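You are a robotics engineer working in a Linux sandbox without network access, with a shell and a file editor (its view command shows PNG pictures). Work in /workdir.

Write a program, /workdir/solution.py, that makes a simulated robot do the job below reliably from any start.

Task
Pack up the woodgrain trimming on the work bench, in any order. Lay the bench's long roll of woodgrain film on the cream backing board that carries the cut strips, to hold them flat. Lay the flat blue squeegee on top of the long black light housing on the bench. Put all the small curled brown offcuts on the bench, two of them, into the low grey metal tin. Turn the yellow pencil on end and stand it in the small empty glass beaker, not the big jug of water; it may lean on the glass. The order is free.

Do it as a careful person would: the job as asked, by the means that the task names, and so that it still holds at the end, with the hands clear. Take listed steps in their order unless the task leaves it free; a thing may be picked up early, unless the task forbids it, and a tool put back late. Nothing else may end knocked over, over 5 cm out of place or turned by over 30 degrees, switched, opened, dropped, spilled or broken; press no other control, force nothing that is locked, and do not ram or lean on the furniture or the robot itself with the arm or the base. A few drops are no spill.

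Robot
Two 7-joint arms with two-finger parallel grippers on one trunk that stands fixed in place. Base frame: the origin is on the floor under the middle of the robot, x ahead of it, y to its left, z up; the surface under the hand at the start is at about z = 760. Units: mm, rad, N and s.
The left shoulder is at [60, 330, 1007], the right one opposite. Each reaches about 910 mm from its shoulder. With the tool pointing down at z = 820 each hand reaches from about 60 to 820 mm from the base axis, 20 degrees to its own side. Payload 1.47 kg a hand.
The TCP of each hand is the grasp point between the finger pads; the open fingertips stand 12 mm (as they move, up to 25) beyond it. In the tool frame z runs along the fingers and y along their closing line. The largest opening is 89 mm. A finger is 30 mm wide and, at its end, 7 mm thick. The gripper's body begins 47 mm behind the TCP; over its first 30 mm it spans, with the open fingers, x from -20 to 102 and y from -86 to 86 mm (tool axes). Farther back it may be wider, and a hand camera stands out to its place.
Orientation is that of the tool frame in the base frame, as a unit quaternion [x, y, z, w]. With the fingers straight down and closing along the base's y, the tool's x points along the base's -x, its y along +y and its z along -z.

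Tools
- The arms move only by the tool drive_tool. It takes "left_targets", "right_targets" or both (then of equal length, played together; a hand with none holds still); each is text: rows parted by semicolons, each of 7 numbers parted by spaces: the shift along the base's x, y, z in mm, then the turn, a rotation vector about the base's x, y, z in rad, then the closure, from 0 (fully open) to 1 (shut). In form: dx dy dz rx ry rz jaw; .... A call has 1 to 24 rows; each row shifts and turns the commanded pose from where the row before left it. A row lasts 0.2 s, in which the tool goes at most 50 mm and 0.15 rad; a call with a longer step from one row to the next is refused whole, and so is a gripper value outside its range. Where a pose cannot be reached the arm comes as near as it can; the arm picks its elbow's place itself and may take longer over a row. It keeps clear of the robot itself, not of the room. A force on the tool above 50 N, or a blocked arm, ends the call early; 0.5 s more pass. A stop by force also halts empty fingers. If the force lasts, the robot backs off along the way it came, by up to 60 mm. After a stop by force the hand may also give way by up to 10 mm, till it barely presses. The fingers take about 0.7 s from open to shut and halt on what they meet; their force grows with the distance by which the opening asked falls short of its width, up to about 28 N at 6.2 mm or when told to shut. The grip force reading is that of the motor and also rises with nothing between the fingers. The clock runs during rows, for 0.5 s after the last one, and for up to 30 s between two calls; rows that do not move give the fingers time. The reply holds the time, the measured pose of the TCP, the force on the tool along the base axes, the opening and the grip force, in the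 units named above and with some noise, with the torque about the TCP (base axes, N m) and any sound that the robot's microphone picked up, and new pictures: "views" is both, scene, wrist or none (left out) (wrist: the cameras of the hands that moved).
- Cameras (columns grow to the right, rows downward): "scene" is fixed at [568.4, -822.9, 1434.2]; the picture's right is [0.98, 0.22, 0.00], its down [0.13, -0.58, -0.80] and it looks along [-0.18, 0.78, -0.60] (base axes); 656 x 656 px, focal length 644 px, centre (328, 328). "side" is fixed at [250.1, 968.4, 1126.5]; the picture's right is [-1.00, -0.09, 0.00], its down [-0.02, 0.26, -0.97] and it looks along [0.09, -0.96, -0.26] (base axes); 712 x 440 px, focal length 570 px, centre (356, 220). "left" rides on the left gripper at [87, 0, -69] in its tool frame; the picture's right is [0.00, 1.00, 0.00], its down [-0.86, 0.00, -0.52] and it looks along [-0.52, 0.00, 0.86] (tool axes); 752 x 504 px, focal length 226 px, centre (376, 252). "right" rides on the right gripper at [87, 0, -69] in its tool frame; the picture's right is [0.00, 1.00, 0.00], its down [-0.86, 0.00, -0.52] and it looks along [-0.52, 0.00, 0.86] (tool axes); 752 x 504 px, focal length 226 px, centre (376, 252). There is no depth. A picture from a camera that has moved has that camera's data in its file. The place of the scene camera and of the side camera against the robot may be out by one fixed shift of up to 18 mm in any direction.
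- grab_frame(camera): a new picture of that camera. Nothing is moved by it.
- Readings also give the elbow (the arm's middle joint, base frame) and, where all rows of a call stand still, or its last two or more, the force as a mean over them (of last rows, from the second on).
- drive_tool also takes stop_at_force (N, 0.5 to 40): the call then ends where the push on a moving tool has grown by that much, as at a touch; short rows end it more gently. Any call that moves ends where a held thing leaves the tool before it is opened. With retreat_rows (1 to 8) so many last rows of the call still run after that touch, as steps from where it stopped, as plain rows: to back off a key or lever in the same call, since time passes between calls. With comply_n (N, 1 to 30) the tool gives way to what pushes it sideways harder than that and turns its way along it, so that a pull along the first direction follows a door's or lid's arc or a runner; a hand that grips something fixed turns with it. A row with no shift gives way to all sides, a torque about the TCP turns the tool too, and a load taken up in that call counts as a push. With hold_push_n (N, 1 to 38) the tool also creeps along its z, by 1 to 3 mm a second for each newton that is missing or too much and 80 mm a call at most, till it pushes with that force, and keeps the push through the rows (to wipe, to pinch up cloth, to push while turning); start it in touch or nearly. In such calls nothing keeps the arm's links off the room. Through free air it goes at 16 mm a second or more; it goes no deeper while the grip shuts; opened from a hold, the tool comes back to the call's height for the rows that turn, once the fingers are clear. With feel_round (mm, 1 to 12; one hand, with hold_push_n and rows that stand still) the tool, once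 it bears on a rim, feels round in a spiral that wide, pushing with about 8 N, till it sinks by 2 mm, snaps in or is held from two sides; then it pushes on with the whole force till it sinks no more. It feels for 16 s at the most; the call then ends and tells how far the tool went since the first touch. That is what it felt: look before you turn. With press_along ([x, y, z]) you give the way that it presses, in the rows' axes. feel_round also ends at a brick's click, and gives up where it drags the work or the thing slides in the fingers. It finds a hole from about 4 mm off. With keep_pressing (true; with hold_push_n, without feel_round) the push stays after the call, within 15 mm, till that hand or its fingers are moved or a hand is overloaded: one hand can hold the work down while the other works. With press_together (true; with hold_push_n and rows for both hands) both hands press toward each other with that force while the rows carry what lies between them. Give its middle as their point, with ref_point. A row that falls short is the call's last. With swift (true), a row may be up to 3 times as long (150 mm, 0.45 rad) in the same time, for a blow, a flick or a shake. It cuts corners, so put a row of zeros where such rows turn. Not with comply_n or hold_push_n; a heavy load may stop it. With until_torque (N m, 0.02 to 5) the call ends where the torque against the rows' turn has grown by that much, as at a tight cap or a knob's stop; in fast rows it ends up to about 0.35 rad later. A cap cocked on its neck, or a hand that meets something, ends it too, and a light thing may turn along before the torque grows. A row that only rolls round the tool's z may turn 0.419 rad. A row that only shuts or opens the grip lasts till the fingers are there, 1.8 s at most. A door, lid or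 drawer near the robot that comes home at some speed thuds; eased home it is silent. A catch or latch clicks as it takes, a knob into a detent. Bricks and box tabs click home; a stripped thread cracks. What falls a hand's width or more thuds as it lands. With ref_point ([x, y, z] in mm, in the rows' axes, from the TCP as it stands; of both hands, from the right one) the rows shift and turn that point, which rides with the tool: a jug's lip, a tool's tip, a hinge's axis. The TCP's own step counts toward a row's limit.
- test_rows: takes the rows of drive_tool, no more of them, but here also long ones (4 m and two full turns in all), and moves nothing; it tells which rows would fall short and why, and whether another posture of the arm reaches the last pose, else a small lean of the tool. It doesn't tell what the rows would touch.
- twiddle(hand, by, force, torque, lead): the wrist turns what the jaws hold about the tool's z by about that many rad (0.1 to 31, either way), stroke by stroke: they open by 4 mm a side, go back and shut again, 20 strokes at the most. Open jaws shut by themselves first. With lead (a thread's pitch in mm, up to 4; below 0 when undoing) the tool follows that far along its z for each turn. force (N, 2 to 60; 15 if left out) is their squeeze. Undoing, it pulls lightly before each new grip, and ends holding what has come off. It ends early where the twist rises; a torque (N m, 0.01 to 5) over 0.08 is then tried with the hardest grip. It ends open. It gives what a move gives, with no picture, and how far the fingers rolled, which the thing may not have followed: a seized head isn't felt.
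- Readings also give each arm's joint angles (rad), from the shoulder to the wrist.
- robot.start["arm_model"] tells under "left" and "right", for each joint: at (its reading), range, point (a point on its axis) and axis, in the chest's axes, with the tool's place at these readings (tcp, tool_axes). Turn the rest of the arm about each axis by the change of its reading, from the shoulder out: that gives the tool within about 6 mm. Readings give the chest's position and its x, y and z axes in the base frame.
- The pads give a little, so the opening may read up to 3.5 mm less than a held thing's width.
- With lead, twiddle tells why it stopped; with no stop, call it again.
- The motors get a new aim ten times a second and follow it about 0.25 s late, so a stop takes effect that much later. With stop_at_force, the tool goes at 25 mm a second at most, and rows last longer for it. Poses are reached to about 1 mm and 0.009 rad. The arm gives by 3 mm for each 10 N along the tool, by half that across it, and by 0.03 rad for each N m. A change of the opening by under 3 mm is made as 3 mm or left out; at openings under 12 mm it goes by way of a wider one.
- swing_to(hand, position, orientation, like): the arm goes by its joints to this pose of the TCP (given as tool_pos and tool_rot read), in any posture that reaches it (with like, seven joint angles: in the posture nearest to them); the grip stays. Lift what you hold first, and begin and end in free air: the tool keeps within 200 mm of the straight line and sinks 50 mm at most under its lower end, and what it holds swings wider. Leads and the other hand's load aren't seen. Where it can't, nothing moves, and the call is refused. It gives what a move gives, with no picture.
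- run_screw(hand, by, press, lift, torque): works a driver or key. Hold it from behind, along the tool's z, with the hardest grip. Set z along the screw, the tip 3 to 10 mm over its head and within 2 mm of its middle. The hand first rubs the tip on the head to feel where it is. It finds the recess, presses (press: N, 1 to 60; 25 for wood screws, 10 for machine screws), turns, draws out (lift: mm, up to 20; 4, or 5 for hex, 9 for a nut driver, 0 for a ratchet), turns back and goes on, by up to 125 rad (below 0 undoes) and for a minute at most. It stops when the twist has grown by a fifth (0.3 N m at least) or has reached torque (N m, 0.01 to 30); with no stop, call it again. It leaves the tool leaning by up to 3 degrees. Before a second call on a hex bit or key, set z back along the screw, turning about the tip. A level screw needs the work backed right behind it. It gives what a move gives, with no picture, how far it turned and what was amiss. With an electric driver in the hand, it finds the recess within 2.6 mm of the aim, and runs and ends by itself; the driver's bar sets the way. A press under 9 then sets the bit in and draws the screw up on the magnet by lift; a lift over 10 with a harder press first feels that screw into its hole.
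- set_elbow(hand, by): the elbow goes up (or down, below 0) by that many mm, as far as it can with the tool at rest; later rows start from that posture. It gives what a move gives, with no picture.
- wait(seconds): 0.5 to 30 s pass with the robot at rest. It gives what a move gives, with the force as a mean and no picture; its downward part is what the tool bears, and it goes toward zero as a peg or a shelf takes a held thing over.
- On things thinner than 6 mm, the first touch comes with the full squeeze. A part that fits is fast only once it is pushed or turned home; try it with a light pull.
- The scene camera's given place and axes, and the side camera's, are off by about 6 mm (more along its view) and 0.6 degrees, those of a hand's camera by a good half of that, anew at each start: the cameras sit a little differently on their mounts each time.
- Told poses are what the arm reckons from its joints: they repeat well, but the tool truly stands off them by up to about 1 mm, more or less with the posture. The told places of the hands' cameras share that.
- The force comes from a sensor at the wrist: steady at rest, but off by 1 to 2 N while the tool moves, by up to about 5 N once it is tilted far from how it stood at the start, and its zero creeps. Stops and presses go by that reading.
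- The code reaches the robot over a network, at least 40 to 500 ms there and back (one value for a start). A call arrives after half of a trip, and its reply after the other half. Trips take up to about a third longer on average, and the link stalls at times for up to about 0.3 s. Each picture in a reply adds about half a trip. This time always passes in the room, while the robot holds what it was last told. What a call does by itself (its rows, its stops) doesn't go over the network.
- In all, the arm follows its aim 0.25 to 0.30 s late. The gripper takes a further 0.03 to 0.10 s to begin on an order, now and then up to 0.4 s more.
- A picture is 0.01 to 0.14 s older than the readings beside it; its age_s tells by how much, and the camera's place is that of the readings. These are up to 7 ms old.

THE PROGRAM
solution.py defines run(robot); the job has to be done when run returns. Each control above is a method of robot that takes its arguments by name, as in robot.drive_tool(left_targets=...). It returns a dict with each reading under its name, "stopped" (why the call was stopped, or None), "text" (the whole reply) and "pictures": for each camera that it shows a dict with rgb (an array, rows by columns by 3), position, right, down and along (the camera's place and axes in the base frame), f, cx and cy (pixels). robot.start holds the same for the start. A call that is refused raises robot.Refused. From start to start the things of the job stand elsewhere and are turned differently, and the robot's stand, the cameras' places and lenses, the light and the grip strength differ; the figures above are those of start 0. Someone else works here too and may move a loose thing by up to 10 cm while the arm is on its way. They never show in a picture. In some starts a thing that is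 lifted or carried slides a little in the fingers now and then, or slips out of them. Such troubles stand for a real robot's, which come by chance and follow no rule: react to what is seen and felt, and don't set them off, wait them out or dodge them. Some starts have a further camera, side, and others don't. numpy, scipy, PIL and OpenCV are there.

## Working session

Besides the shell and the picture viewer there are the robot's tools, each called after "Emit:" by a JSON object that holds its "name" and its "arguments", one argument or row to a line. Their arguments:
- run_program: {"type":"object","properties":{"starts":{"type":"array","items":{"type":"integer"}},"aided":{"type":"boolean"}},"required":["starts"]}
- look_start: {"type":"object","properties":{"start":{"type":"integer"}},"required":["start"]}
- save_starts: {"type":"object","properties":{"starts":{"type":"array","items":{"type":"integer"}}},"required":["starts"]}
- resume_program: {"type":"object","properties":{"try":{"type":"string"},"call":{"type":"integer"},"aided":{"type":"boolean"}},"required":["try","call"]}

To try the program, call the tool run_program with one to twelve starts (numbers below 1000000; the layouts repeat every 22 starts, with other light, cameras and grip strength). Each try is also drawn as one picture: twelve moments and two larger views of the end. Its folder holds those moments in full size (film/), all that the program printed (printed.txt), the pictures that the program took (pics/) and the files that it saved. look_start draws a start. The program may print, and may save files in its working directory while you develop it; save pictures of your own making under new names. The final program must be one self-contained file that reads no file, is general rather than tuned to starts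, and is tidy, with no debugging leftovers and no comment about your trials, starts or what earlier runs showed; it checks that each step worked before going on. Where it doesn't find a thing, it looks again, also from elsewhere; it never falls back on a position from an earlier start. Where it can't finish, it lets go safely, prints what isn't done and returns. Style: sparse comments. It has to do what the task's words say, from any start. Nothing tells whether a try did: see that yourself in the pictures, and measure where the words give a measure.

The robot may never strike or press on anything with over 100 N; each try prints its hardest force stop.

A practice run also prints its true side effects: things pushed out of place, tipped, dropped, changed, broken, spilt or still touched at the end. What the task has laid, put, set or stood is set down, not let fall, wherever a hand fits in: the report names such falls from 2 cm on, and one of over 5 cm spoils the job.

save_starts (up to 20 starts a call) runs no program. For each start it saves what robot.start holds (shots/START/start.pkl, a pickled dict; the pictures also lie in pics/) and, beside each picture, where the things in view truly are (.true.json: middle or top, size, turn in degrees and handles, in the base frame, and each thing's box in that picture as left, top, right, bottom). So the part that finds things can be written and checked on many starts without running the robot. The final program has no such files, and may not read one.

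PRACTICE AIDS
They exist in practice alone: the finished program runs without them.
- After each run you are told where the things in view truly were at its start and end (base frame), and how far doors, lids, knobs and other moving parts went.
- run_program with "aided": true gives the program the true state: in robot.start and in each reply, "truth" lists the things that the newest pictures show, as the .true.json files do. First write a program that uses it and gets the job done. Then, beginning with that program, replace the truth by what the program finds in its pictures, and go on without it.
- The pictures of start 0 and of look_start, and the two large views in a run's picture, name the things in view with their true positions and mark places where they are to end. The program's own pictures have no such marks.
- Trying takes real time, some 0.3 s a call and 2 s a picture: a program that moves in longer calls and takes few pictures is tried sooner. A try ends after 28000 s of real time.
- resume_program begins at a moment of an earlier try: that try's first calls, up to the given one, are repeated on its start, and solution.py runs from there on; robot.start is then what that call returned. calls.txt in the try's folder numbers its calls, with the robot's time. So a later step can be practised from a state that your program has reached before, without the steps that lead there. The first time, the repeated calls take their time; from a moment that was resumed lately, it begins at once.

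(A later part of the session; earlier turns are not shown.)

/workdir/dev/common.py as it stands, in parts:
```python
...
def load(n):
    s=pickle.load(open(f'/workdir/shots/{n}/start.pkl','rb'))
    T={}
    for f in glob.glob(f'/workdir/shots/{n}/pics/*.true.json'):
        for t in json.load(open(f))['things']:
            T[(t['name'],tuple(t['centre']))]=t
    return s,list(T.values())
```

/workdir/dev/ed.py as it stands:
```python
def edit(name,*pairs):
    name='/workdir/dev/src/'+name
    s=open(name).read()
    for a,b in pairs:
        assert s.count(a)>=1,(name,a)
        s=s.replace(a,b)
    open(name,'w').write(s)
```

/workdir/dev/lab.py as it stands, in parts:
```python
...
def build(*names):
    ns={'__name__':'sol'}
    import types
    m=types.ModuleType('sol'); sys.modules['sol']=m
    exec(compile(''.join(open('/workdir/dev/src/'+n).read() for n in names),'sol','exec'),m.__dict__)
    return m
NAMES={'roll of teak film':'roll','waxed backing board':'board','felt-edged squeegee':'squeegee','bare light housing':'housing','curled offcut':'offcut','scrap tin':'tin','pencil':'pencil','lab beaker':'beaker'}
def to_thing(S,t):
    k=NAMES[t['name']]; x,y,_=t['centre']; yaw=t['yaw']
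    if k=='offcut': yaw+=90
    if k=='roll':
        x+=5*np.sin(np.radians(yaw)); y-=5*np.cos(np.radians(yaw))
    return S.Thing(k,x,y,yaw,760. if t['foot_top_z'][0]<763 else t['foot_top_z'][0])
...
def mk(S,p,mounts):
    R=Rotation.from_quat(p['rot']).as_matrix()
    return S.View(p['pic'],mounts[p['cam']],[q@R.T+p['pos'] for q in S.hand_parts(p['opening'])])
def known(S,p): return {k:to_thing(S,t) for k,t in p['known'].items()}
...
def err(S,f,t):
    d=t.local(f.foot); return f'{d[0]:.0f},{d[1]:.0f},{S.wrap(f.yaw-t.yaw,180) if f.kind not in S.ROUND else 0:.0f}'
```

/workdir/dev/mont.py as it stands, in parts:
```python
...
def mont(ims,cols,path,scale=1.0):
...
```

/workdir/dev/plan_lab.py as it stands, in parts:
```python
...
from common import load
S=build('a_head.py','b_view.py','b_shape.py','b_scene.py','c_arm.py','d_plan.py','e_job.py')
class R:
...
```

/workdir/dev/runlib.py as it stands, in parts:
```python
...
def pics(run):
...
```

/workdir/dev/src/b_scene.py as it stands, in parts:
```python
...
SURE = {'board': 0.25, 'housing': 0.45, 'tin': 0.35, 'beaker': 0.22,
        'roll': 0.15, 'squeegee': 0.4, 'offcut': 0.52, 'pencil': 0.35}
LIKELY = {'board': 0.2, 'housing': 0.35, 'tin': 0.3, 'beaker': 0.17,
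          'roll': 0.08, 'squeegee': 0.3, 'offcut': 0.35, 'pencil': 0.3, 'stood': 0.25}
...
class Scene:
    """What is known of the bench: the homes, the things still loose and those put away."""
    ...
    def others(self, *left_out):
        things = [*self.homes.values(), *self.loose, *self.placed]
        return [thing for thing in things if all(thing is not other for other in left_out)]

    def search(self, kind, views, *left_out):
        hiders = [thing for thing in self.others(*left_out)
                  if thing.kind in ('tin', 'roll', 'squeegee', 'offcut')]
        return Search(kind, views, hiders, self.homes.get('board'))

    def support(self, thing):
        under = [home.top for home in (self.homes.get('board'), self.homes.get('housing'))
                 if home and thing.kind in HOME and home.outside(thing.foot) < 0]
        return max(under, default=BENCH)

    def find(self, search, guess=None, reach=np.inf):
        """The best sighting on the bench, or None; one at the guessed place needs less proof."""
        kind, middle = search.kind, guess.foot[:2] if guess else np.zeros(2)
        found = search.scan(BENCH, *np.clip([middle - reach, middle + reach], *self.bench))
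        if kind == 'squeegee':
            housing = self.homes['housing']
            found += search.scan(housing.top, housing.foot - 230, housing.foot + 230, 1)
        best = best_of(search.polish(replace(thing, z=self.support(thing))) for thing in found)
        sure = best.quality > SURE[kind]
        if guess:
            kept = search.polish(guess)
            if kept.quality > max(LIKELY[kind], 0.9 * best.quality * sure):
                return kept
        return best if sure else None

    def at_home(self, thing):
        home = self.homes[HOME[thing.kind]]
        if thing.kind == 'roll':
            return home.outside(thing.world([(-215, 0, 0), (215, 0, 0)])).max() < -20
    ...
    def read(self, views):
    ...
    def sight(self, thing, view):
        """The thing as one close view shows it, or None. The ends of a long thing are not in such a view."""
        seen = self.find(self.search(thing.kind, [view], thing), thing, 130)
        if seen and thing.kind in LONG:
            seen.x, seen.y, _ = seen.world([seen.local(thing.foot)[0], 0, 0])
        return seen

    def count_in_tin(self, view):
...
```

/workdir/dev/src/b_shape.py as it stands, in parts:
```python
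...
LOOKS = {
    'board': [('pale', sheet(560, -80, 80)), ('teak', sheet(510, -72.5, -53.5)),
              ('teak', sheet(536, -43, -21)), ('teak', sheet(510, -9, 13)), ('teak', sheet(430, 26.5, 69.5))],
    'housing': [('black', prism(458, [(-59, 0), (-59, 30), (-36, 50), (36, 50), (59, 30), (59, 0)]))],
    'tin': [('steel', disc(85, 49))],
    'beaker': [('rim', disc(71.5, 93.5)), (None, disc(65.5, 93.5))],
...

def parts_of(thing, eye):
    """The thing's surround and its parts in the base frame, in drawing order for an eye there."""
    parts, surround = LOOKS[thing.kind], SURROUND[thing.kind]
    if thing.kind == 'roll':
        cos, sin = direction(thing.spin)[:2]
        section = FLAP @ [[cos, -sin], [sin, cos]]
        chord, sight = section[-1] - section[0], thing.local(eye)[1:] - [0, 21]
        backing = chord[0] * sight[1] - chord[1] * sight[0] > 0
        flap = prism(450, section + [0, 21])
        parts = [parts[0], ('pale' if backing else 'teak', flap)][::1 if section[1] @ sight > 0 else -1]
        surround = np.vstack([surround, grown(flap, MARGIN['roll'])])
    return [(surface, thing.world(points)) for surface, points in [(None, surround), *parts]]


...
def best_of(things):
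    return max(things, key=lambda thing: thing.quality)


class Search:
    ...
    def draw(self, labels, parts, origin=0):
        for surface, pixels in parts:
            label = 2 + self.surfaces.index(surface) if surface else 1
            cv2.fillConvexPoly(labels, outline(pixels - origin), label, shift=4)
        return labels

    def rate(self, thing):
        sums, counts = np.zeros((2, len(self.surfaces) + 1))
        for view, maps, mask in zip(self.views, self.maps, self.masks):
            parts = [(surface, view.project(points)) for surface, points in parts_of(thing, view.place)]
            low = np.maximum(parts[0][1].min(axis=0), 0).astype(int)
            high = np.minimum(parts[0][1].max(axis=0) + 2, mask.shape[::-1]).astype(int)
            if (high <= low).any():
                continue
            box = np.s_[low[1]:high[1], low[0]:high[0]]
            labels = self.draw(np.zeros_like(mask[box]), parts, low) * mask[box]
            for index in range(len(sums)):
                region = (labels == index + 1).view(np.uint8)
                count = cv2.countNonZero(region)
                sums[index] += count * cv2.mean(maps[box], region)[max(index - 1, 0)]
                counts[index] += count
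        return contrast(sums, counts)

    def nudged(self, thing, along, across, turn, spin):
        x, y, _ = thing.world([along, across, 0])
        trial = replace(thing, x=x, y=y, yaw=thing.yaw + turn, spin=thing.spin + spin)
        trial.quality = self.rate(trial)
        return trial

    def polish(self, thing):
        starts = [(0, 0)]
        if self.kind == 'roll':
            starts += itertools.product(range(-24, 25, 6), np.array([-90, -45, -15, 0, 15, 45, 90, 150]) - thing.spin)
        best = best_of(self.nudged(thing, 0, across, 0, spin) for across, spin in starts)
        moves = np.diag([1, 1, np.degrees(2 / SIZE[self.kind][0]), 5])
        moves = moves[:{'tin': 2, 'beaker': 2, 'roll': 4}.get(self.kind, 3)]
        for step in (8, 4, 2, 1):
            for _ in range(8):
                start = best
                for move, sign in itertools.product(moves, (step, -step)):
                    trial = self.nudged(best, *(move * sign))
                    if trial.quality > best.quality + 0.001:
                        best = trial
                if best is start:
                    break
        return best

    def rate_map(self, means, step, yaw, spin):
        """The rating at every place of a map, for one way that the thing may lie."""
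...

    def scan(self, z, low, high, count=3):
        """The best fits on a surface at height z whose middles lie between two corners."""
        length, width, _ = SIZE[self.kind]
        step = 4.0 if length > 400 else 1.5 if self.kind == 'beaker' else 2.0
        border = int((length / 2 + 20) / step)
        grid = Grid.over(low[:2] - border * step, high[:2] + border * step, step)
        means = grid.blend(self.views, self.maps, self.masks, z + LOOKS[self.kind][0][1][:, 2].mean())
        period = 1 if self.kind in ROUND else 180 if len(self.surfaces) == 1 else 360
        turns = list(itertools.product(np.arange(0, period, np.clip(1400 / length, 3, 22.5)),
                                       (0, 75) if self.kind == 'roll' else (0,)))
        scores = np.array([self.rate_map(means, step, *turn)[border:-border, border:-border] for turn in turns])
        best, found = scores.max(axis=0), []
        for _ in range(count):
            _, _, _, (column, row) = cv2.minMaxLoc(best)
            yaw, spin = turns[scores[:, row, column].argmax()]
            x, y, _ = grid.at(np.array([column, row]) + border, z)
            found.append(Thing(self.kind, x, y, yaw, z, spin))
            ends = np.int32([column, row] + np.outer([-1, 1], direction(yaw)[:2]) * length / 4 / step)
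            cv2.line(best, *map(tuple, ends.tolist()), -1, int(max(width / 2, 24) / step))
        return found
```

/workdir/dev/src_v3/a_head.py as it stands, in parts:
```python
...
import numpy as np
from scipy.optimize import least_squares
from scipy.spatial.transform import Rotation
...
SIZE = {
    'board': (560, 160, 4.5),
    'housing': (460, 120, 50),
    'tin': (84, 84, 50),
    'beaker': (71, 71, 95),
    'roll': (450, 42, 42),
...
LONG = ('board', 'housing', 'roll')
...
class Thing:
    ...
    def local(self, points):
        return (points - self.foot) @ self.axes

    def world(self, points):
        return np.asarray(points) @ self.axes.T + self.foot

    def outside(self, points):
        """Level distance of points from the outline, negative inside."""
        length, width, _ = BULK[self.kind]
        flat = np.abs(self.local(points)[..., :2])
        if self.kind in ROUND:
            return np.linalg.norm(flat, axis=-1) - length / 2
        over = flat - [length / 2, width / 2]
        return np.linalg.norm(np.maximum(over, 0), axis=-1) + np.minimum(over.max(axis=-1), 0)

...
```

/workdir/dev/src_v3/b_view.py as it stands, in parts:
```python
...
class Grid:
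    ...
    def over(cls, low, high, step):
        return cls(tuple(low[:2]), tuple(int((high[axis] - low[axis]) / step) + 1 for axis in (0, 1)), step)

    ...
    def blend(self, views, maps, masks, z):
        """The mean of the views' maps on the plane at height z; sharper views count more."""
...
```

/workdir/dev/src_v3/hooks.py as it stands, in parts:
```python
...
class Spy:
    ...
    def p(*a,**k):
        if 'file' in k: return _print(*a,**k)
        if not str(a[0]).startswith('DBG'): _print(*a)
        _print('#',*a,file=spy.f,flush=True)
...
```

View /workdir/dev/m0.jpg

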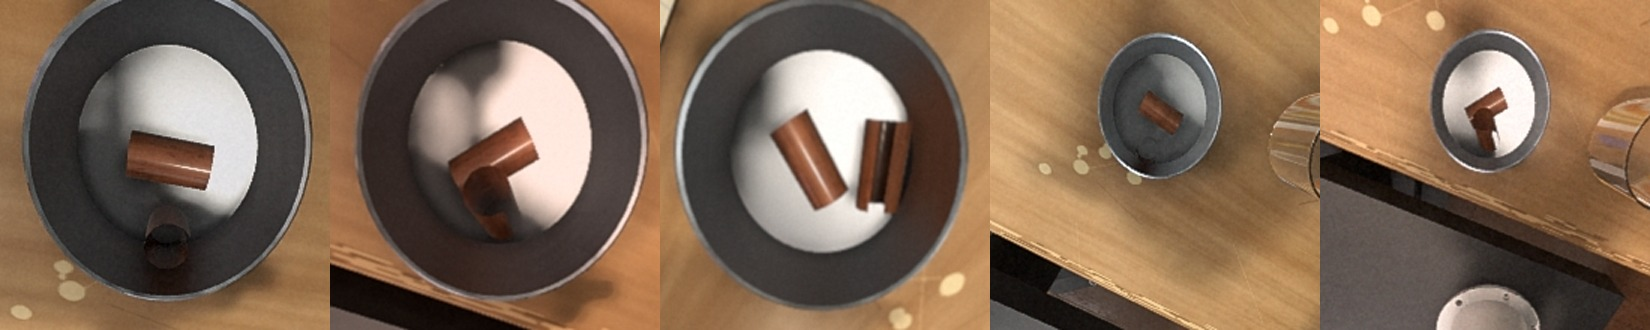

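```bash
cd /workdir/dev; ls ../runs/014_start38/ ../shots/38 ../shots/38/pics; python - <<'EOF'
import json,glob
f=sorted(glob.glob('/workdir/shots/38/**/*.true.json',recursive=True)); print(f)
d=json.load(open(f[0])); print(type(d)); print(str(d)[:600])
EOF
for s in 26 27 28 29 30 31 32 33 34 35 36 38; do echo "$s $(grep '^# DBG read' ../runs/014_start$s/trace.txt | grep -oiE 'ro\([^)]*\)' | tr '\n' ' ') $(grep '^# DBG torque' ../runs/014_start$s/trace.txt | sed 's/.*\] \[//' | tr '\n' ' ')"; done
```

```text
../runs/014_start38/:
calls.txt
film
film.png
pics
pics.pkl
printed.txt
solution.py
trace.txt

../shots/38:
pics
start.pkl

../shots/38/pics:
000_left.json
000_left.png
000_left.true.json
000_right.json
000_right.png
000_right.true.json
000_scene.json
000_scene.png
000_scene.true.json
000_side.json
000_side.png
000_side.true.json
['/workdir/shots/38/pics/000_left.true.json', '/workdir/shots/38/pics/000_right.true.json', '/workdir/shots/38/pics/000_scene.true.json', '/workdir/shots/38/pics/000_side.true.json']
<class 'dict'>
{'time_s': 0.0, 'things': [{'name': 'roll of teak film', 'centre': [399.0, 227.0, 794.0], 'size': [450.0, 52.0, 69.0], 'yaw': 90.0, 'tilt': 0, 'foot_top_z': [760.0, 829.0], 'box': [124, 142, 482, 180]}, {'name': 'waxed backing board', 'centre': [550.0, 70.0, 762.0], 'size': [560.0, 160.0, 4.0], 'yaw': -90.0, 'tilt': 0, 'foot_top_z': [760.0, 764.0], 'box': [65, 202, 393, 278]}, {'name': 'felt-edged squeegee', 'centre': [297.0, 359.0, 768.0], 'size': [100.0, 70.0, 16.0], 'yaw': -159.0, 'tilt': 0, 'foot_top_z': [760.0, 776.0], 'box': [366, 9, 441, 126]}, {'name': 'bare light housing', 'centre': [
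26 ro(460,120,270 q53) ro(603,148,270 q30) RO(603,70,270 q33)  -0.1  0.5 -3.5] -0.2  0.6 -3.4] 
27 ro(383,150,269 q60) RO(551,16,271 q26)   0.1 -0.3 -3.9] 
28 ro(459,170,270 q55) RO(599,120,270 q31) RO(599,120,270 q23) RO(599,120,270 q31) RO(599,119,270 q23)  -0.3  0.  -3.9] 
29 ro(410,120,270 q57) RO(548,70,-90 q28)   0.1  0.1 -4. ] 
30 ro(460,120,270 q55) RO(602,72,270 q31)   0.1  0.2 -4.4] 
31 ro(408,119,270 q52) RO(550,70,-90 q25) RO(550,70,-90 q27) RO(550,70,-90 q22) RO(550,70,-90 q30) RO(551,72,-90 q26)  -0.1  0.2 -3.9] 
32 ro(410,170,270 q56) ro(408,170,270 q56) RO(550,120,271 q26)  -0.1  0.1 -3.6] 
33 ro(409,119,270 q58) RO(553,70,-91 q25)   0.2  0.  -4. ] 
34 ro(416,232,94 q66) RO(568,64,90 q26)   0.   0.2 -3.7] 
35 ro(408,168,270 q53) RO(544,119,-90 q29)   0.3  0.1 -3.5] 
36 ro(408,120,270 q61) RO(548,70,270 q29)  -0.4  0.3 -3.8] 
38 ro(404,98,89 q69) ro(548,185,90 q36) RO(549,85,90 q30)  -0.5  0.3 -2. ] -0.4 -0.1 -3.3] 
```

```bash
cd /workdir/dev; cat > /tmp/e2.py <<'EOF'
import sys; sys.path.insert(0,'/workdir/dev')
from ed import edit
edit('b_shape.py',
("""        moves = moves[:{'tin': 2, 'beaker': 2, 'roll': 4}.get(self.kind, 3)]
        for step in (8, 4, 2, 1):""","""        moves = moves[int(self.kind in LONG):{'tin': 2, 'beaker': 2, 'roll': 4}.get(self.kind, 3)]
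        for step in (4, 2, 1):"""),
("""    def scan(self, z, low, high, count=3):""","""    def slid(self, thing):
        \"\"\"A long thing, slid along its axis to where the most of its length shows.\"\"\"
        grid = Grid.over(thing.foot - 520, thing.foot + 520, 3.0)
        scores = self.rate_map(self.means(grid, thing.z), grid.step, thing.yaw, thing.spin)
        shifts = np.arange(-200, 201)
        cells = (thing.world(np.outer(shifts, [1, 0, 0]))[:, :2] - grid.corner) / grid.step
        return self.nudged(thing, shifts[map_coordinates(scores, cells.T[::-1], order=1).argmax()], 0, 0, 0)

    def means(self, grid, z):
        return grid.blend(self.views, self.maps, self.masks, z + LOOKS[self.kind][0][1][:, 2].mean())

    def scan(self, z, low, high, count=3):"""),
("        means = grid.blend(self.views, self.maps, self.masks, z + LOOKS[self.kind][0][1][:, 2].mean())\n        period","        means = self.means(grid, z)\n        period"))
edit('a_head.py',("from scipy.optimize","from scipy.ndimage import map_coordinates\nfrom scipy.optimize"))
edit('b_scene.py',
("""        best = best_of(search.polish(replace(thing, z=self.support(thing))) for thing in found)
        sure = best.quality > SURE[kind]
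        if guess:
            kept = search.polish(guess)
            if kept.quality > max(LIKELY[kind], 0.9 * best.quality * sure):
                return kept
        return best if sure else None
""","""        best = best_of(search.polish(replace(thing, z=self.support(thing))) for thing in found)
        if best.quality < SURE[kind]:
            best = None
        if guess:
            kept = search.polish(guess)
            if kept.quality > max(LIKELY[kind], 0.9 * best.quality if best else 0):
                best = kept
        if best and kind in LONG and len(search.views) > 1:
            best = search.polish(search.slid(best))
        return best
"""))
EOF
python /tmp/e2.py
cat > t13.py <<'EOF'
from lab import *
import json
S=build('a_head.py','b_view.py','b_shape.py','b_scene.py')
def surveys(P):
    out=[];i=0
    while i<len(P)-5:
        if all(abs(p['pos'][2]-1040)<3 for p in P[i:i+6]):
            out.append(list(range(i,i+6))); i+=6
        else: i+=1
    return out
def start_truth(n):
    K={}
    for f in glob.glob(f'/workdir/shots/{n%22}/pics/*.true.json'):
        for t in json.load(open(f))['things']:
            if t['name'] in NAMES: K[NAMES[t['name']]]=to_thing(S,t)
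    return K
for r in sys.argv[1:]:
    P=pics(r); mounts={'left':np.zeros(6),'right':np.zeros(6)}; sc=S.Scene(); sc.set_down={'roll','squeegee'}; sc.in_tin=2
    K0=start_truth(int(r.split('_')[1])); line=r; SV=surveys(P)
    for n,idx in enumerate(SV):
        if n>1 and n<len(SV)-1: continue
        if n==0:
            pre=[i for i in range(idx[-1]+3) if i<len(P) and P[i]['pos'][2]>1035][:8]
            V=[mk(S,P[i],mounts) for i in pre]
        else: V=[mk(S,P[i],mounts) for i in idx]
        sc.read(V); K=known(S,P[idx[-1]]) or dict(K0); line+=' ||'
        for f in sc.others():
            if f.kind not in S.LONG: continue
            ts=[t for t in K.values() if t.kind==f.kind]; t=ts[0]
            if f.kind=='roll' and not P[0]['known'] and f.z>762: t=K0['board']
            line+=f" {f.kind[:2].upper() if f in sc.placed else f.kind[:2]} {err(S,f,t)} q{f.quality*100:.0f}"
    print(line,flush=True)
EOF
(python t13.py 14_38 14_26 14_27 14_28 14_29 14_30 14_31 14_32 14_33 14_34 14_35 14_36 11_22 11_37 12_23 12_24 12_25 12_59 > /tmp/a.txt 2>&1 &
python t13.py 8_2 8_17 9_0 9_1 9_4 9_6 9_7 9_9 9_10 9_11 9_12 9_14 10_14 10_3 10_16 10_18 10_20 10_21 > /tmp/b.txt 2>&1; wait); cat /tmp/a.txt /tmp/b.txt
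```

```text
14_38 || bo -1,-0,-0 q74 ho 0,2,0 q93 ro 8,-3,-1 q62 || bo 0,-1,0 q61 ho -23,0,-0 q73 ro -134,-2,0 q36 || bo 1,-1,0 q60 ho -22,0,-0 q74 RO -22,-1,-0 q29
14_26 || bo -1,0,0 q55 ho -0,-1,1 q91 ro -7,-5,0 q52 || bo 0,0,0 q59 ho 26,2,1 q75 RO -12,3,1 q32 || bo -2,-0,0 q60 ho 10,2,0 q79 RO -11,3,-0 q32
14_27 || bo 1,-0,-0 q81 ho -1,1,-1 q93 ro -7,-2,0 q59 || bo -1,-1,0 q62 ho -147,2,-1 q72 RO -17,-1,0 q23
14_28 || bo 1,-1,0 q54 ho -3,0,0 q93 ro -8,-6,0 q52 || bo -1,-1,0 q57 ho 16,0,1 q76 RO 22,2,-0 q30 || bo -0,-0,0 q64 ho -180,-0,0 q37 RO 2,21,0 q15
14_29 || bo 0,0,0 q59 ho -2,1,-0 q70 ro -2,-1,0 q56 || bo 1,0,0 q55 ho 0,0,0 q59 RO -4,-5,-0 q27
14_30 || bo -1,0,0 q56 ho 3,-1,1 q95 ro -7,-5,0 q51 || bo 0,0,0 q60 ho 2,0,1 q83 RO 17,3,0 q30
14_31 || bo -1,-2,0 q53 ho 5,1,0 q88 ro -5,-4,-0 q51 || bo -0,-1,0 q59 ho 22,2,1 q70 RO 17,1,-0 q21 || bo 1,-1,0 q63 ho -178,-1,0 q37 RO 9,3,-1 q22
14_32 || bo 1,3,-0 q48 ho -4,3,-0 q91 ro -8,-2,1 q54 || bo -1,1,0 q51 ho 15,1,-0 q75 ro -1,0,1 q53 || bo -0,-0,0 q44 ho 16,1,-0 q74 RO 24,15,-0 q21
14_33 || bo 3,1,-1 q55 ho 4,-0,0 q91 ro -0,1,-0 q55 || bo 1,0,-0 q40 ho -22,1,-0 q70 RO 20,3,-1 q24
14_34 || bo 3,2,-0 q75 ho -2,4,0 q90 ro 5,-2,0 q56 || bo 1,-0,0 q57 ho 22,1,-1 q71 RO 4,17,-0 q25
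14_35 || bo 1,-1,-0 q61 ho 1,-0,-0 q93 ro -3,-4,1 q49 || bo 2,-1,0 q54 ho 17,-1,0 q75 RO -2,-6,0 q29
14_36 || bo 3,-1,0 q54 ho 9,2,-0 q86 ro -1,-2,1 q58 || bo 1,-1,0 q42 ho 12,1,0 q75 RO -7,-5,1 q28
11_22 || bo 3,-0,-0 q76 ho -0,2,0 q93 ro 6,-1,0 q65 || bo 1,-0,0 q66 ho -20,1,-0 q76 RO 2,16,-0 q26 || bo -1,-0,0 q66 ho -22,1,-0 q76 RO -21,16,-0 q25
11_37 || bo -1,1,0 q55 ho -11,2,-0 q80 ro -5,0,-0 q55 || bo 0,0,0 q61 ho -15,2,0 q71 RO -13,3,0 q32
12_23 || bo -1,-1,0 q50 ho 13,2,-0 q81 ro -6,-8,2 q48 || bo -0,-2,-0 q54 ho 16,3,-0 q73 RO -1,-7,-0 q28 || bo -2,-2,0 q54 ho 15,4,-0 q73 RO 3,-7,-0 q27
12_24 || bo 3,1,-0 q60 ho -25,-1,0 q70 ro -2,1,-0 q57 || bo 1,1,-0 q54 ho -19,0,-0 q73 ro -1,1,0 q51 || bo 2,0,-0 q51 ho -17,0,0 q61 RO -17,-0,-0 q28
12_25 || bo -1,-0,-0 q72 ho -3,2,0 q90 ro -155,-2,0 q36 || bo -0,-1,0 q57 ho 28,-0,-0 q73 RO 24,-17,0 q18 || bo 1,-1,0 q57 ho 26,-0,-0 q73 RO 1,-17,-0 q17
12_59 || bo -1,2,-0 q54 ho -16,2,-0 q80 ro -5,-3,0 q55 || bo -0,1,0 q69 ho 107,2,-0 q68 ro -4,-3,-0 q53 || bo -2,1,0 q62 ho -17,2,-0 q70 RO -6,5,-0 q26
8_2 || bo 0,0,0 q67 ho -15,-0,0 q74 ro -4,-0,0 q57 || bo 1,0,0 q58 ho -20,1,-0 q62 RO -2,3,-0 q30
8_17 || bo 0,-0,0 q67 ho 15,-1,-0 q88 ro 3,1,-0 q56 || bo 1,-0,0 q60 ho 14,0,-0 q78 RO -11,10,0 q30
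9_0 || bo -1,-1,-0 q78 ho 19,0,0 q85 ro 2,0,0 q72 || bo -0,-1,-0 q66 ho 20,0,0 q75 RO 1,1,-0 q23
9_1 || bo 0,0,0 q65 ho 11,2,-0 q84 ro -2,-0,0 q48 || bo 1,0,0 q56 ho 14,2,-0 q77 RO 1,3,-0 q23
9_4 || bo -1,-1,0 q62 ho 0,0,0 q90 ro 3,-1,0 q45 || bo -0,-1,0 q58 ho 8,1,0 q79 RO 11,9,0 q25
9_6 || bo 1,-1,0 q62 ho 1,-0,-0 q92 ro -4,-1,0 q53 || bo -1,-1,0 q54 ho 17,-0,-0 q77 RO 4,9,0 q30
9_7 || bo -1,0,0 q64 ho -2,0,-0 q74 ro -5,-0,0 q57 || bo -0,-1,0 q65 ho -0,1,-0 q60 RO 19,-2,0 q26
9_9 || bo -1,0,0 q64 ho -14,-0,1 q83 ro -5,-0,0 q58 || bo 0,0,0 q66 ho 21,2,1 q71 RO -11,0,1 q25
9_10 || bo 1,1,0 q63 ho -5,3,-0 q93 ro -3,-0,0 q61 || bo -1,-0,0 q56 ho 20,2,-0 q77 RO -6,4,1 q28 || bo 0,-0,0 q57 ho 21,2,-0 q77 RO -5,4,1 q29
9_11 || bo -1,0,0 q64 ho -0,-0,0 q94 ro -5,-0,0 q58 || bo 0,0,0 q60 ho -20,0,-0 q72 RO -5,4,-0 q23
9_12 || bo 0,-2,0 q79 ho 0,-1,1 q94 ro 4,2,0 q65 || bo 1,-2,0 q65 ho -40,-1,1 q76 RO -2,16,0 q15
9_14 || bo 0,1,0 q66 ho -28,2,-1 q77 ro -2,1,0 q56 || bo 1,1,0 q59 ho 13,2,-1 q73 RO 2,4,0 q27 || bo -1,1,0 q58 ho 15,2,-1 q73 RO 3,4,0 q28
10_14 || bo 0,1,0 q66 ho 11,-1,-0 q83 ro -2,1,0 q56 || bo 1,1,0 q71 ho 13,-1,-0 q82 ro -4,1,0 q57 || bo -1,-0,0 q59 ho 12,1,-1 q73 RO 2,5,0 q20
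10_3 || bo -1,0,0 q82 ho 23,1,0 q85 ro 7,-1,0 q68 || bo 0,0,0 q81 ho 18,-1,0 q74 ro 5,4,0 q67 || bo 1,0,0 q69 ho 19,-1,0 q75 RO -29,6,0 q25
10_16 || bo -1,0,0 q80 ho -23,-0,-0 q84 ro 4,-1,-1 q69 || bo -0,-0,-0 q69 ho -22,-0,0 q74 ro 6,32,-2 q42 || bo -0,-0,-0 q69 ho 0,-0,0 q81
10_18 || bo -0,-1,0 q60 ho -20,1,1 q71 ro -2,-2,0 q56 || bo 1,-1,0 q54 ho -17,1,1 q63 RO -1,2,0 q26
10_20 || bo 0,-0,0 q67 ho -0,-0,0 q95 ro -2,-0,0 q60 || bo 1,-0,0 q59 ho -20,-0,0 q73 RO 6,3,0 q30
10_21 || bo -1,-0,0 q66 ho -3,-1,0 q84 ro -5,-0,0 q55 || bo -0,-1,-0 q59 ho -28,1,0 q70 RO -13,9,-0 q30
```

```bash
cd /workdir/dev; cat > /tmp/e3.py <<'EOF'
import sys; sys.path.insert(0,'/workdir/dev')
from ed import edit
edit('b_shape.py',
("""        grid = Grid.over(thing.foot - 520, thing.foot + 520, 3.0)
        scores = self.rate_map(self.means(grid, thing.z), grid.step, thing.yaw, thing.spin)
        shifts = np.arange(-200, 201)
        cells = (thing.world(np.outer(shifts, [1, 0, 0]))[:, :2] - grid.corner) / grid.step
        return self.nudged(thing, shifts[map_coordinates(scores, cells.T[::-1], order=1).argmax()], 0, 0, 0)

    def means(self, grid, z):
        return grid.blend(self.views, self.maps, self.masks, z + LOOKS[self.kind][0][1][:, 2].mean())
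""","""        length = SIZE[self.kind][0]
        places = np.arange(-length, length + 1, 5)
        slices = [self.rate(thing.shifted(place, 0), 20 / length) for place in places]
        sums = np.convolve(np.clip(slices, 0, None), np.ones(length // 5 + 1), 'same')
        return self.nudged(thing, places[sums.argmax()], 0, 0, 0)
"""),
("        means = self.means(grid, z)\n        period","        means = grid.blend(self.views, self.maps, self.masks, z + LOOKS[self.kind][0][1][:, 2].mean())\n        period"),
("""def parts_of(thing, eye):
    \"\"\"The thing's surround and its parts in the base frame, in drawing order for an eye there.\"\"\"""",
"""def parts_of(thing, eye, share=1.0):
    \"\"\"The surround and the parts of a share of the thing's length, in drawing order for an eye there.\"\"\""""),
("thing.world(points)) for surface, points in [(None, surround), *parts]]","thing.world(points * [share, 1, 1])) for surface, points in [(None, surround), *parts]]"),
("    def rate(self, thing):","    def rate(self, thing, share=1.0):"),
("for surface, points in parts_of(thing, view.place)]","for surface, points in parts_of(thing, view.place, share)]"),
("""        x, y, _ = thing.world([along, across, 0])
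        trial = replace(thing, x=x, y=y, yaw=thing.yaw + turn, spin=thing.spin + spin)
""","""        trial = replace(thing.shifted(along, across), yaw=thing.yaw + turn, spin=thing.spin + spin)
"""),
("int(self.kind in LONG):","int(self.kind in ('housing', 'roll')):"))
edit('a_head.py',("from scipy.ndimage import map_coordinates\n",""),
("""    def outside(self, points):""","""    def shifted(self, along, across):
        x, y, _ = self.world([along, across, 0])
        return replace(self, x=x, y=y)

    def outside(self, points):"""))
edit('b_scene.py',("best and kind in LONG and","best and kind in ('housing', 'roll') and"),
("""        if seen and thing.kind in LONG:
            seen.x, seen.y, _ = seen.world([seen.local(thing.foot)[0], 0, 0])
        return seen
""","""        return seen.shifted(seen.local(thing.foot)[0], 0) if seen and thing.kind in LONG else seen
"""))
EOF
python /tmp/e3.py
cat > t13.sh <<'EOF'
cd /workdir/dev
(python t13.py 14_38 14_26 14_27 14_28 14_29 14_30 14_31 14_32 14_33 14_34 14_35 14_36 11_22 11_37 12_23 12_24 12_25 12_59 > /tmp/a.txt 2>&1 &
python t13.py 8_2 8_17 9_0 9_1 9_4 9_6 9_7 9_9 9_10 9_11 9_12 9_14 10_14 10_3 10_16 10_18 10_20 10_21 > /tmp/b.txt 2>&1; wait); cat /tmp/a.txt /tmp/b.txt | sed -E 's/ bo [^ ]+ q[0-9]+//g; s/,-?[0-9]+,-?[0-9]+ q/ q/g'
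EOF
time sh t13.sh
```

```text
14_38 || ho 2 q93 ro -3 q63 || ho -3 q81 ro -135 q36 || ho 2 q81 RO -15 q30
14_26 || ho 1 q92 ro -3 q52 || ho 1 q81 RO 3 q32 || ho 6 q81 RO 3 q32
14_27 || ho 1 q93 ro -5 q60 || ho 1 q83 RO 6 q25
14_28 || ho -4 q92 ro -1 q53 || ho 1 q81 RO -1 q31 || ho 1 q93 RO 4 q15
14_29 || ho 2 q71 ro -0 q56 || ho -3 q59 RO 3 q27
14_30 || ho -1 q95 ro -3 q52 || ho -1 q82 RO 4 q30
14_31 || ho -4 q89 ro -5 q50 || ho 1 q79 RO 12 q22 || ho -4 q75 RO 2 q22
14_32 || ho -0 q92 ro -1 q55 || ho -0 q80 ro -1 q53 || ho -5 q79 RO 19 q21
14_33 || ho 6 q91 ro 1 q55 || ho 6 q78 RO 3 q25
14_34 || ho 2 q93 ro -9 q56 || ho -3 q75 ro 64 q24
14_35 || ho 0 q93 ro 2 q50 || ho -5 q79 RO -0 q29
14_36 || ho -3 q88 ro -1 q58 || ho -3 q78 RO 3 q28
11_22 || ho 2 q93 ro -5 q65 || ho 2 q84 ro 85 q26 || ho 2 q84 ro 80 q25
11_37 || ho 4 q85 ro -5 q55 || ho -1 q75 RO 4 q33
12_23 || ho -0 q86 ro 1 q48 || ho 5 q76 RO 8 q28 || ho 5 q76 RO 8 q27
12_24 || ho -4 q77 ro -0 q57 || ho -9 q75 ro -5 q51 || ho -4 q65 RO -1 q29
12_25 || ho -4 q90 ro -263 q29 || ho -4 q79 RO 12 q19 || ho -4 q79 RO 12 q17
12_59 || ho 0 q87 ro -3 q55 || ho 0 q71 ro -3 q53 || ho -5 q73 RO 3 q26
8_2 || ho -1 q78 ro -4 q57 || ho -11 q63 RO 2 q30
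8_17 || ho -0 q95 ro -3 q56 || ho -0 q82 RO 8 q31
9_0 || ho -2 q94 ro -2 q72 || ho -2 q82 RO -1 q23
9_1 || ho -2 q87 ro -5 q48 || ho 3 q79 RO 2 q23
9_4 || ho -2 q90 ro -4 q44 || ho -2 q81 RO -5 q25
9_6 || ho -0 q92 ro -2 q53 || ho -0 q81 RO 4 q31
9_7 || ho 2 q74 ro -5 q57 || ho 2 q60 RO 1 q27
9_9 || ho -2 q89 ro -5 q58 || ho -2 q78 RO 2 q26
9_10 || ho -2 q95 ro -3 q60 || ho -2 q82 RO -1 q29 || ho -2 q82 RO -1 q29
9_11 || ho 2 q94 ro -5 q58 || ho 2 q80 RO 2 q24
9_12 || ho -1 q94 ro -3 q66 || ho -6 q82 RO -6 q15
9_14 || ho -3 q87 ro -5 q56 || ho -3 q77 RO 3 q27 || ho -3 q77 RO 3 q28
10_14 || ho -4 q87 ro -5 q56 || ho -4 q86 ro -5 q57 || ho -4 q76 RO 3 q20
10_3 || ho -1 q94 ro -3 q68 || ho -1 q80 ro 1 q68 || ho -1 q81 RO -6 q27
10_16 || ho 3 q94 ro 0 q69 || ho -2 q82 ro 9 q41 || ho -2 q80
10_18 || ho 0 q75 ro -5 q55 || ho -5 q65 RO 3 q27
10_20 || ho 2 q95 ro -0 q60 || ho 2 q81 RO 2 q30
10_21 || ho -5 q83 ro -5 q55 || ho -5 q75 RO 3 q31
real	7m40.964s
user	14m23.574s
sys	0m3.461s
```

```bash
cd /workdir/dev; grep "^# DBG read" ../runs/012_start25/trace.txt | cut -c1-200; cat > t14.py <<'EOF'
import sys
args=sys.argv[1:]; sys.argv=sys.argv[:1]
exec(open('t13.py').read())
ims=[]
for a in args:
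    r,n=a.split(':'); n=int(n)
    P=pics(r); mounts={'left':np.zeros(6),'right':np.zeros(6)}; sc=S.Scene(); sc.set_down={'roll','squeegee'}; sc.in_tin=2
    SV=surveys(P); idx=SV[0]
    V=[mk(S,P[i],mounts) for i in [i for i in range(idx[-1]+3) if i<len(P) and P[i]['pos'][2]>1035][:8]]
    sc.read(V)
    if n: V=[mk(S,P[i],mounts) for i in SV[n]]; sc.read(V)
    roll=[t for t in sc.others() if t.kind=='roll'][0]; print(a,roll,start_truth(int(r.split('_')[1]))['roll'])
    se=sc.search('roll',V,roll)
    print(' '.join(f'{p}:{100*se.rate(roll.shifted(p,0),20/450):.0f}' for p in range(-450,451,25)))
    for v in V[-6:]: ims.append(draw(S,v,[roll]))
mont(ims,3,'m0.jpg',0.6)
EOF
python t14.py 12_25:0 14_34:1
```

```text
# DBG read bo(549,70,270 q76) ho(734,100,90 q93) ti(403,-351,0 q90) be(262,-277,0 q53) sq(249,224,1 q90) ro(404,288,91 q63) pe(424,-46,100 q73) of(315,71,154 q79) of(258,108,38 q76)
# DBG read bo(550,70,270 q65) ho(735,100,90 q82) ti(404,-351,0 q69) be(262,-277,0 q47) pe(421,-50,99 q80) SQ(731,106,33 q93) RO(546,66,90 q20)
# DBG read bo(550,70,270 q65) ho(735,100,90 q82) ti(404,-351,0 q68) be(262,-277,0 q47) pe(420,-50,100 q81) SQ(731,106,33 q93) RO(546,66,90 q19)
# DBG read bo(549,70,270 q65) ho(735,100,90 q82) ti(404,-351,0 q68) be(262,-277,0 q43) SQ(731,106,33 q93) RO(546,66,90 q18) ST(261,-281,248 q81)
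12_25:0 Thing(kind='roll', x=np.float64(408.3832154874036), y=np.float64(23.00002431051024), yaw=np.float64(90.73151804011628), z=760.0, spin=np.float64(0.0), quality=np.float64(0.29195873461952954)) Thing(kind='roll', x=np.float64(405.0), y=np.float64(286.0), yaw=90.0, z=760.0, spin=0.0, quality=0.0)
-450:0 -425:0 -400:-0 -375:0 -350:1 -325:2 -300:0 -275:0 -250:-0 -225:0 -200:1 -175:0 -150:0 -125:0 -100:0 -75:0 -50:0 -25:-0 0:2 25:6 50:24 75:24 100:26 125:28 150:29 175:28 200:17 225:2 250:-7 275:-10 300:-14 325:-16 350:-13 375:-11 400:-13 425:-14 450:-7
14_34:1 Thing(kind='roll', x=np.float64(567.3615872547737), y=np.float64(6.026952891647653), yaw=np.float64(90.7315180401163), z=764.5, spin=np.float64(0.0), quality=np.float64(0.24241288588487137)) Thing(kind='roll', x=np.float64(413.9878202512991), y=np.float64(233.34878236872063), yaw=94.0, z=760.0, spin=0.0, quality=0.0)
-450:0 -425:0 -400:1 -375:2 -350:0 -325:0 -300:-0 -275:-0 -250:-3 -225:1 -200:17 -175:27 -150:19 -125:1 -100:-13 -75:13 -50:21 -25:25 0:25 25:25 50:24 75:24 100:25 125:26 150:25 175:9 200:1 225:-15 250:-1 275:19 300:12 325:5 350:4 375:-4 400:0 425:0 450:-0
```

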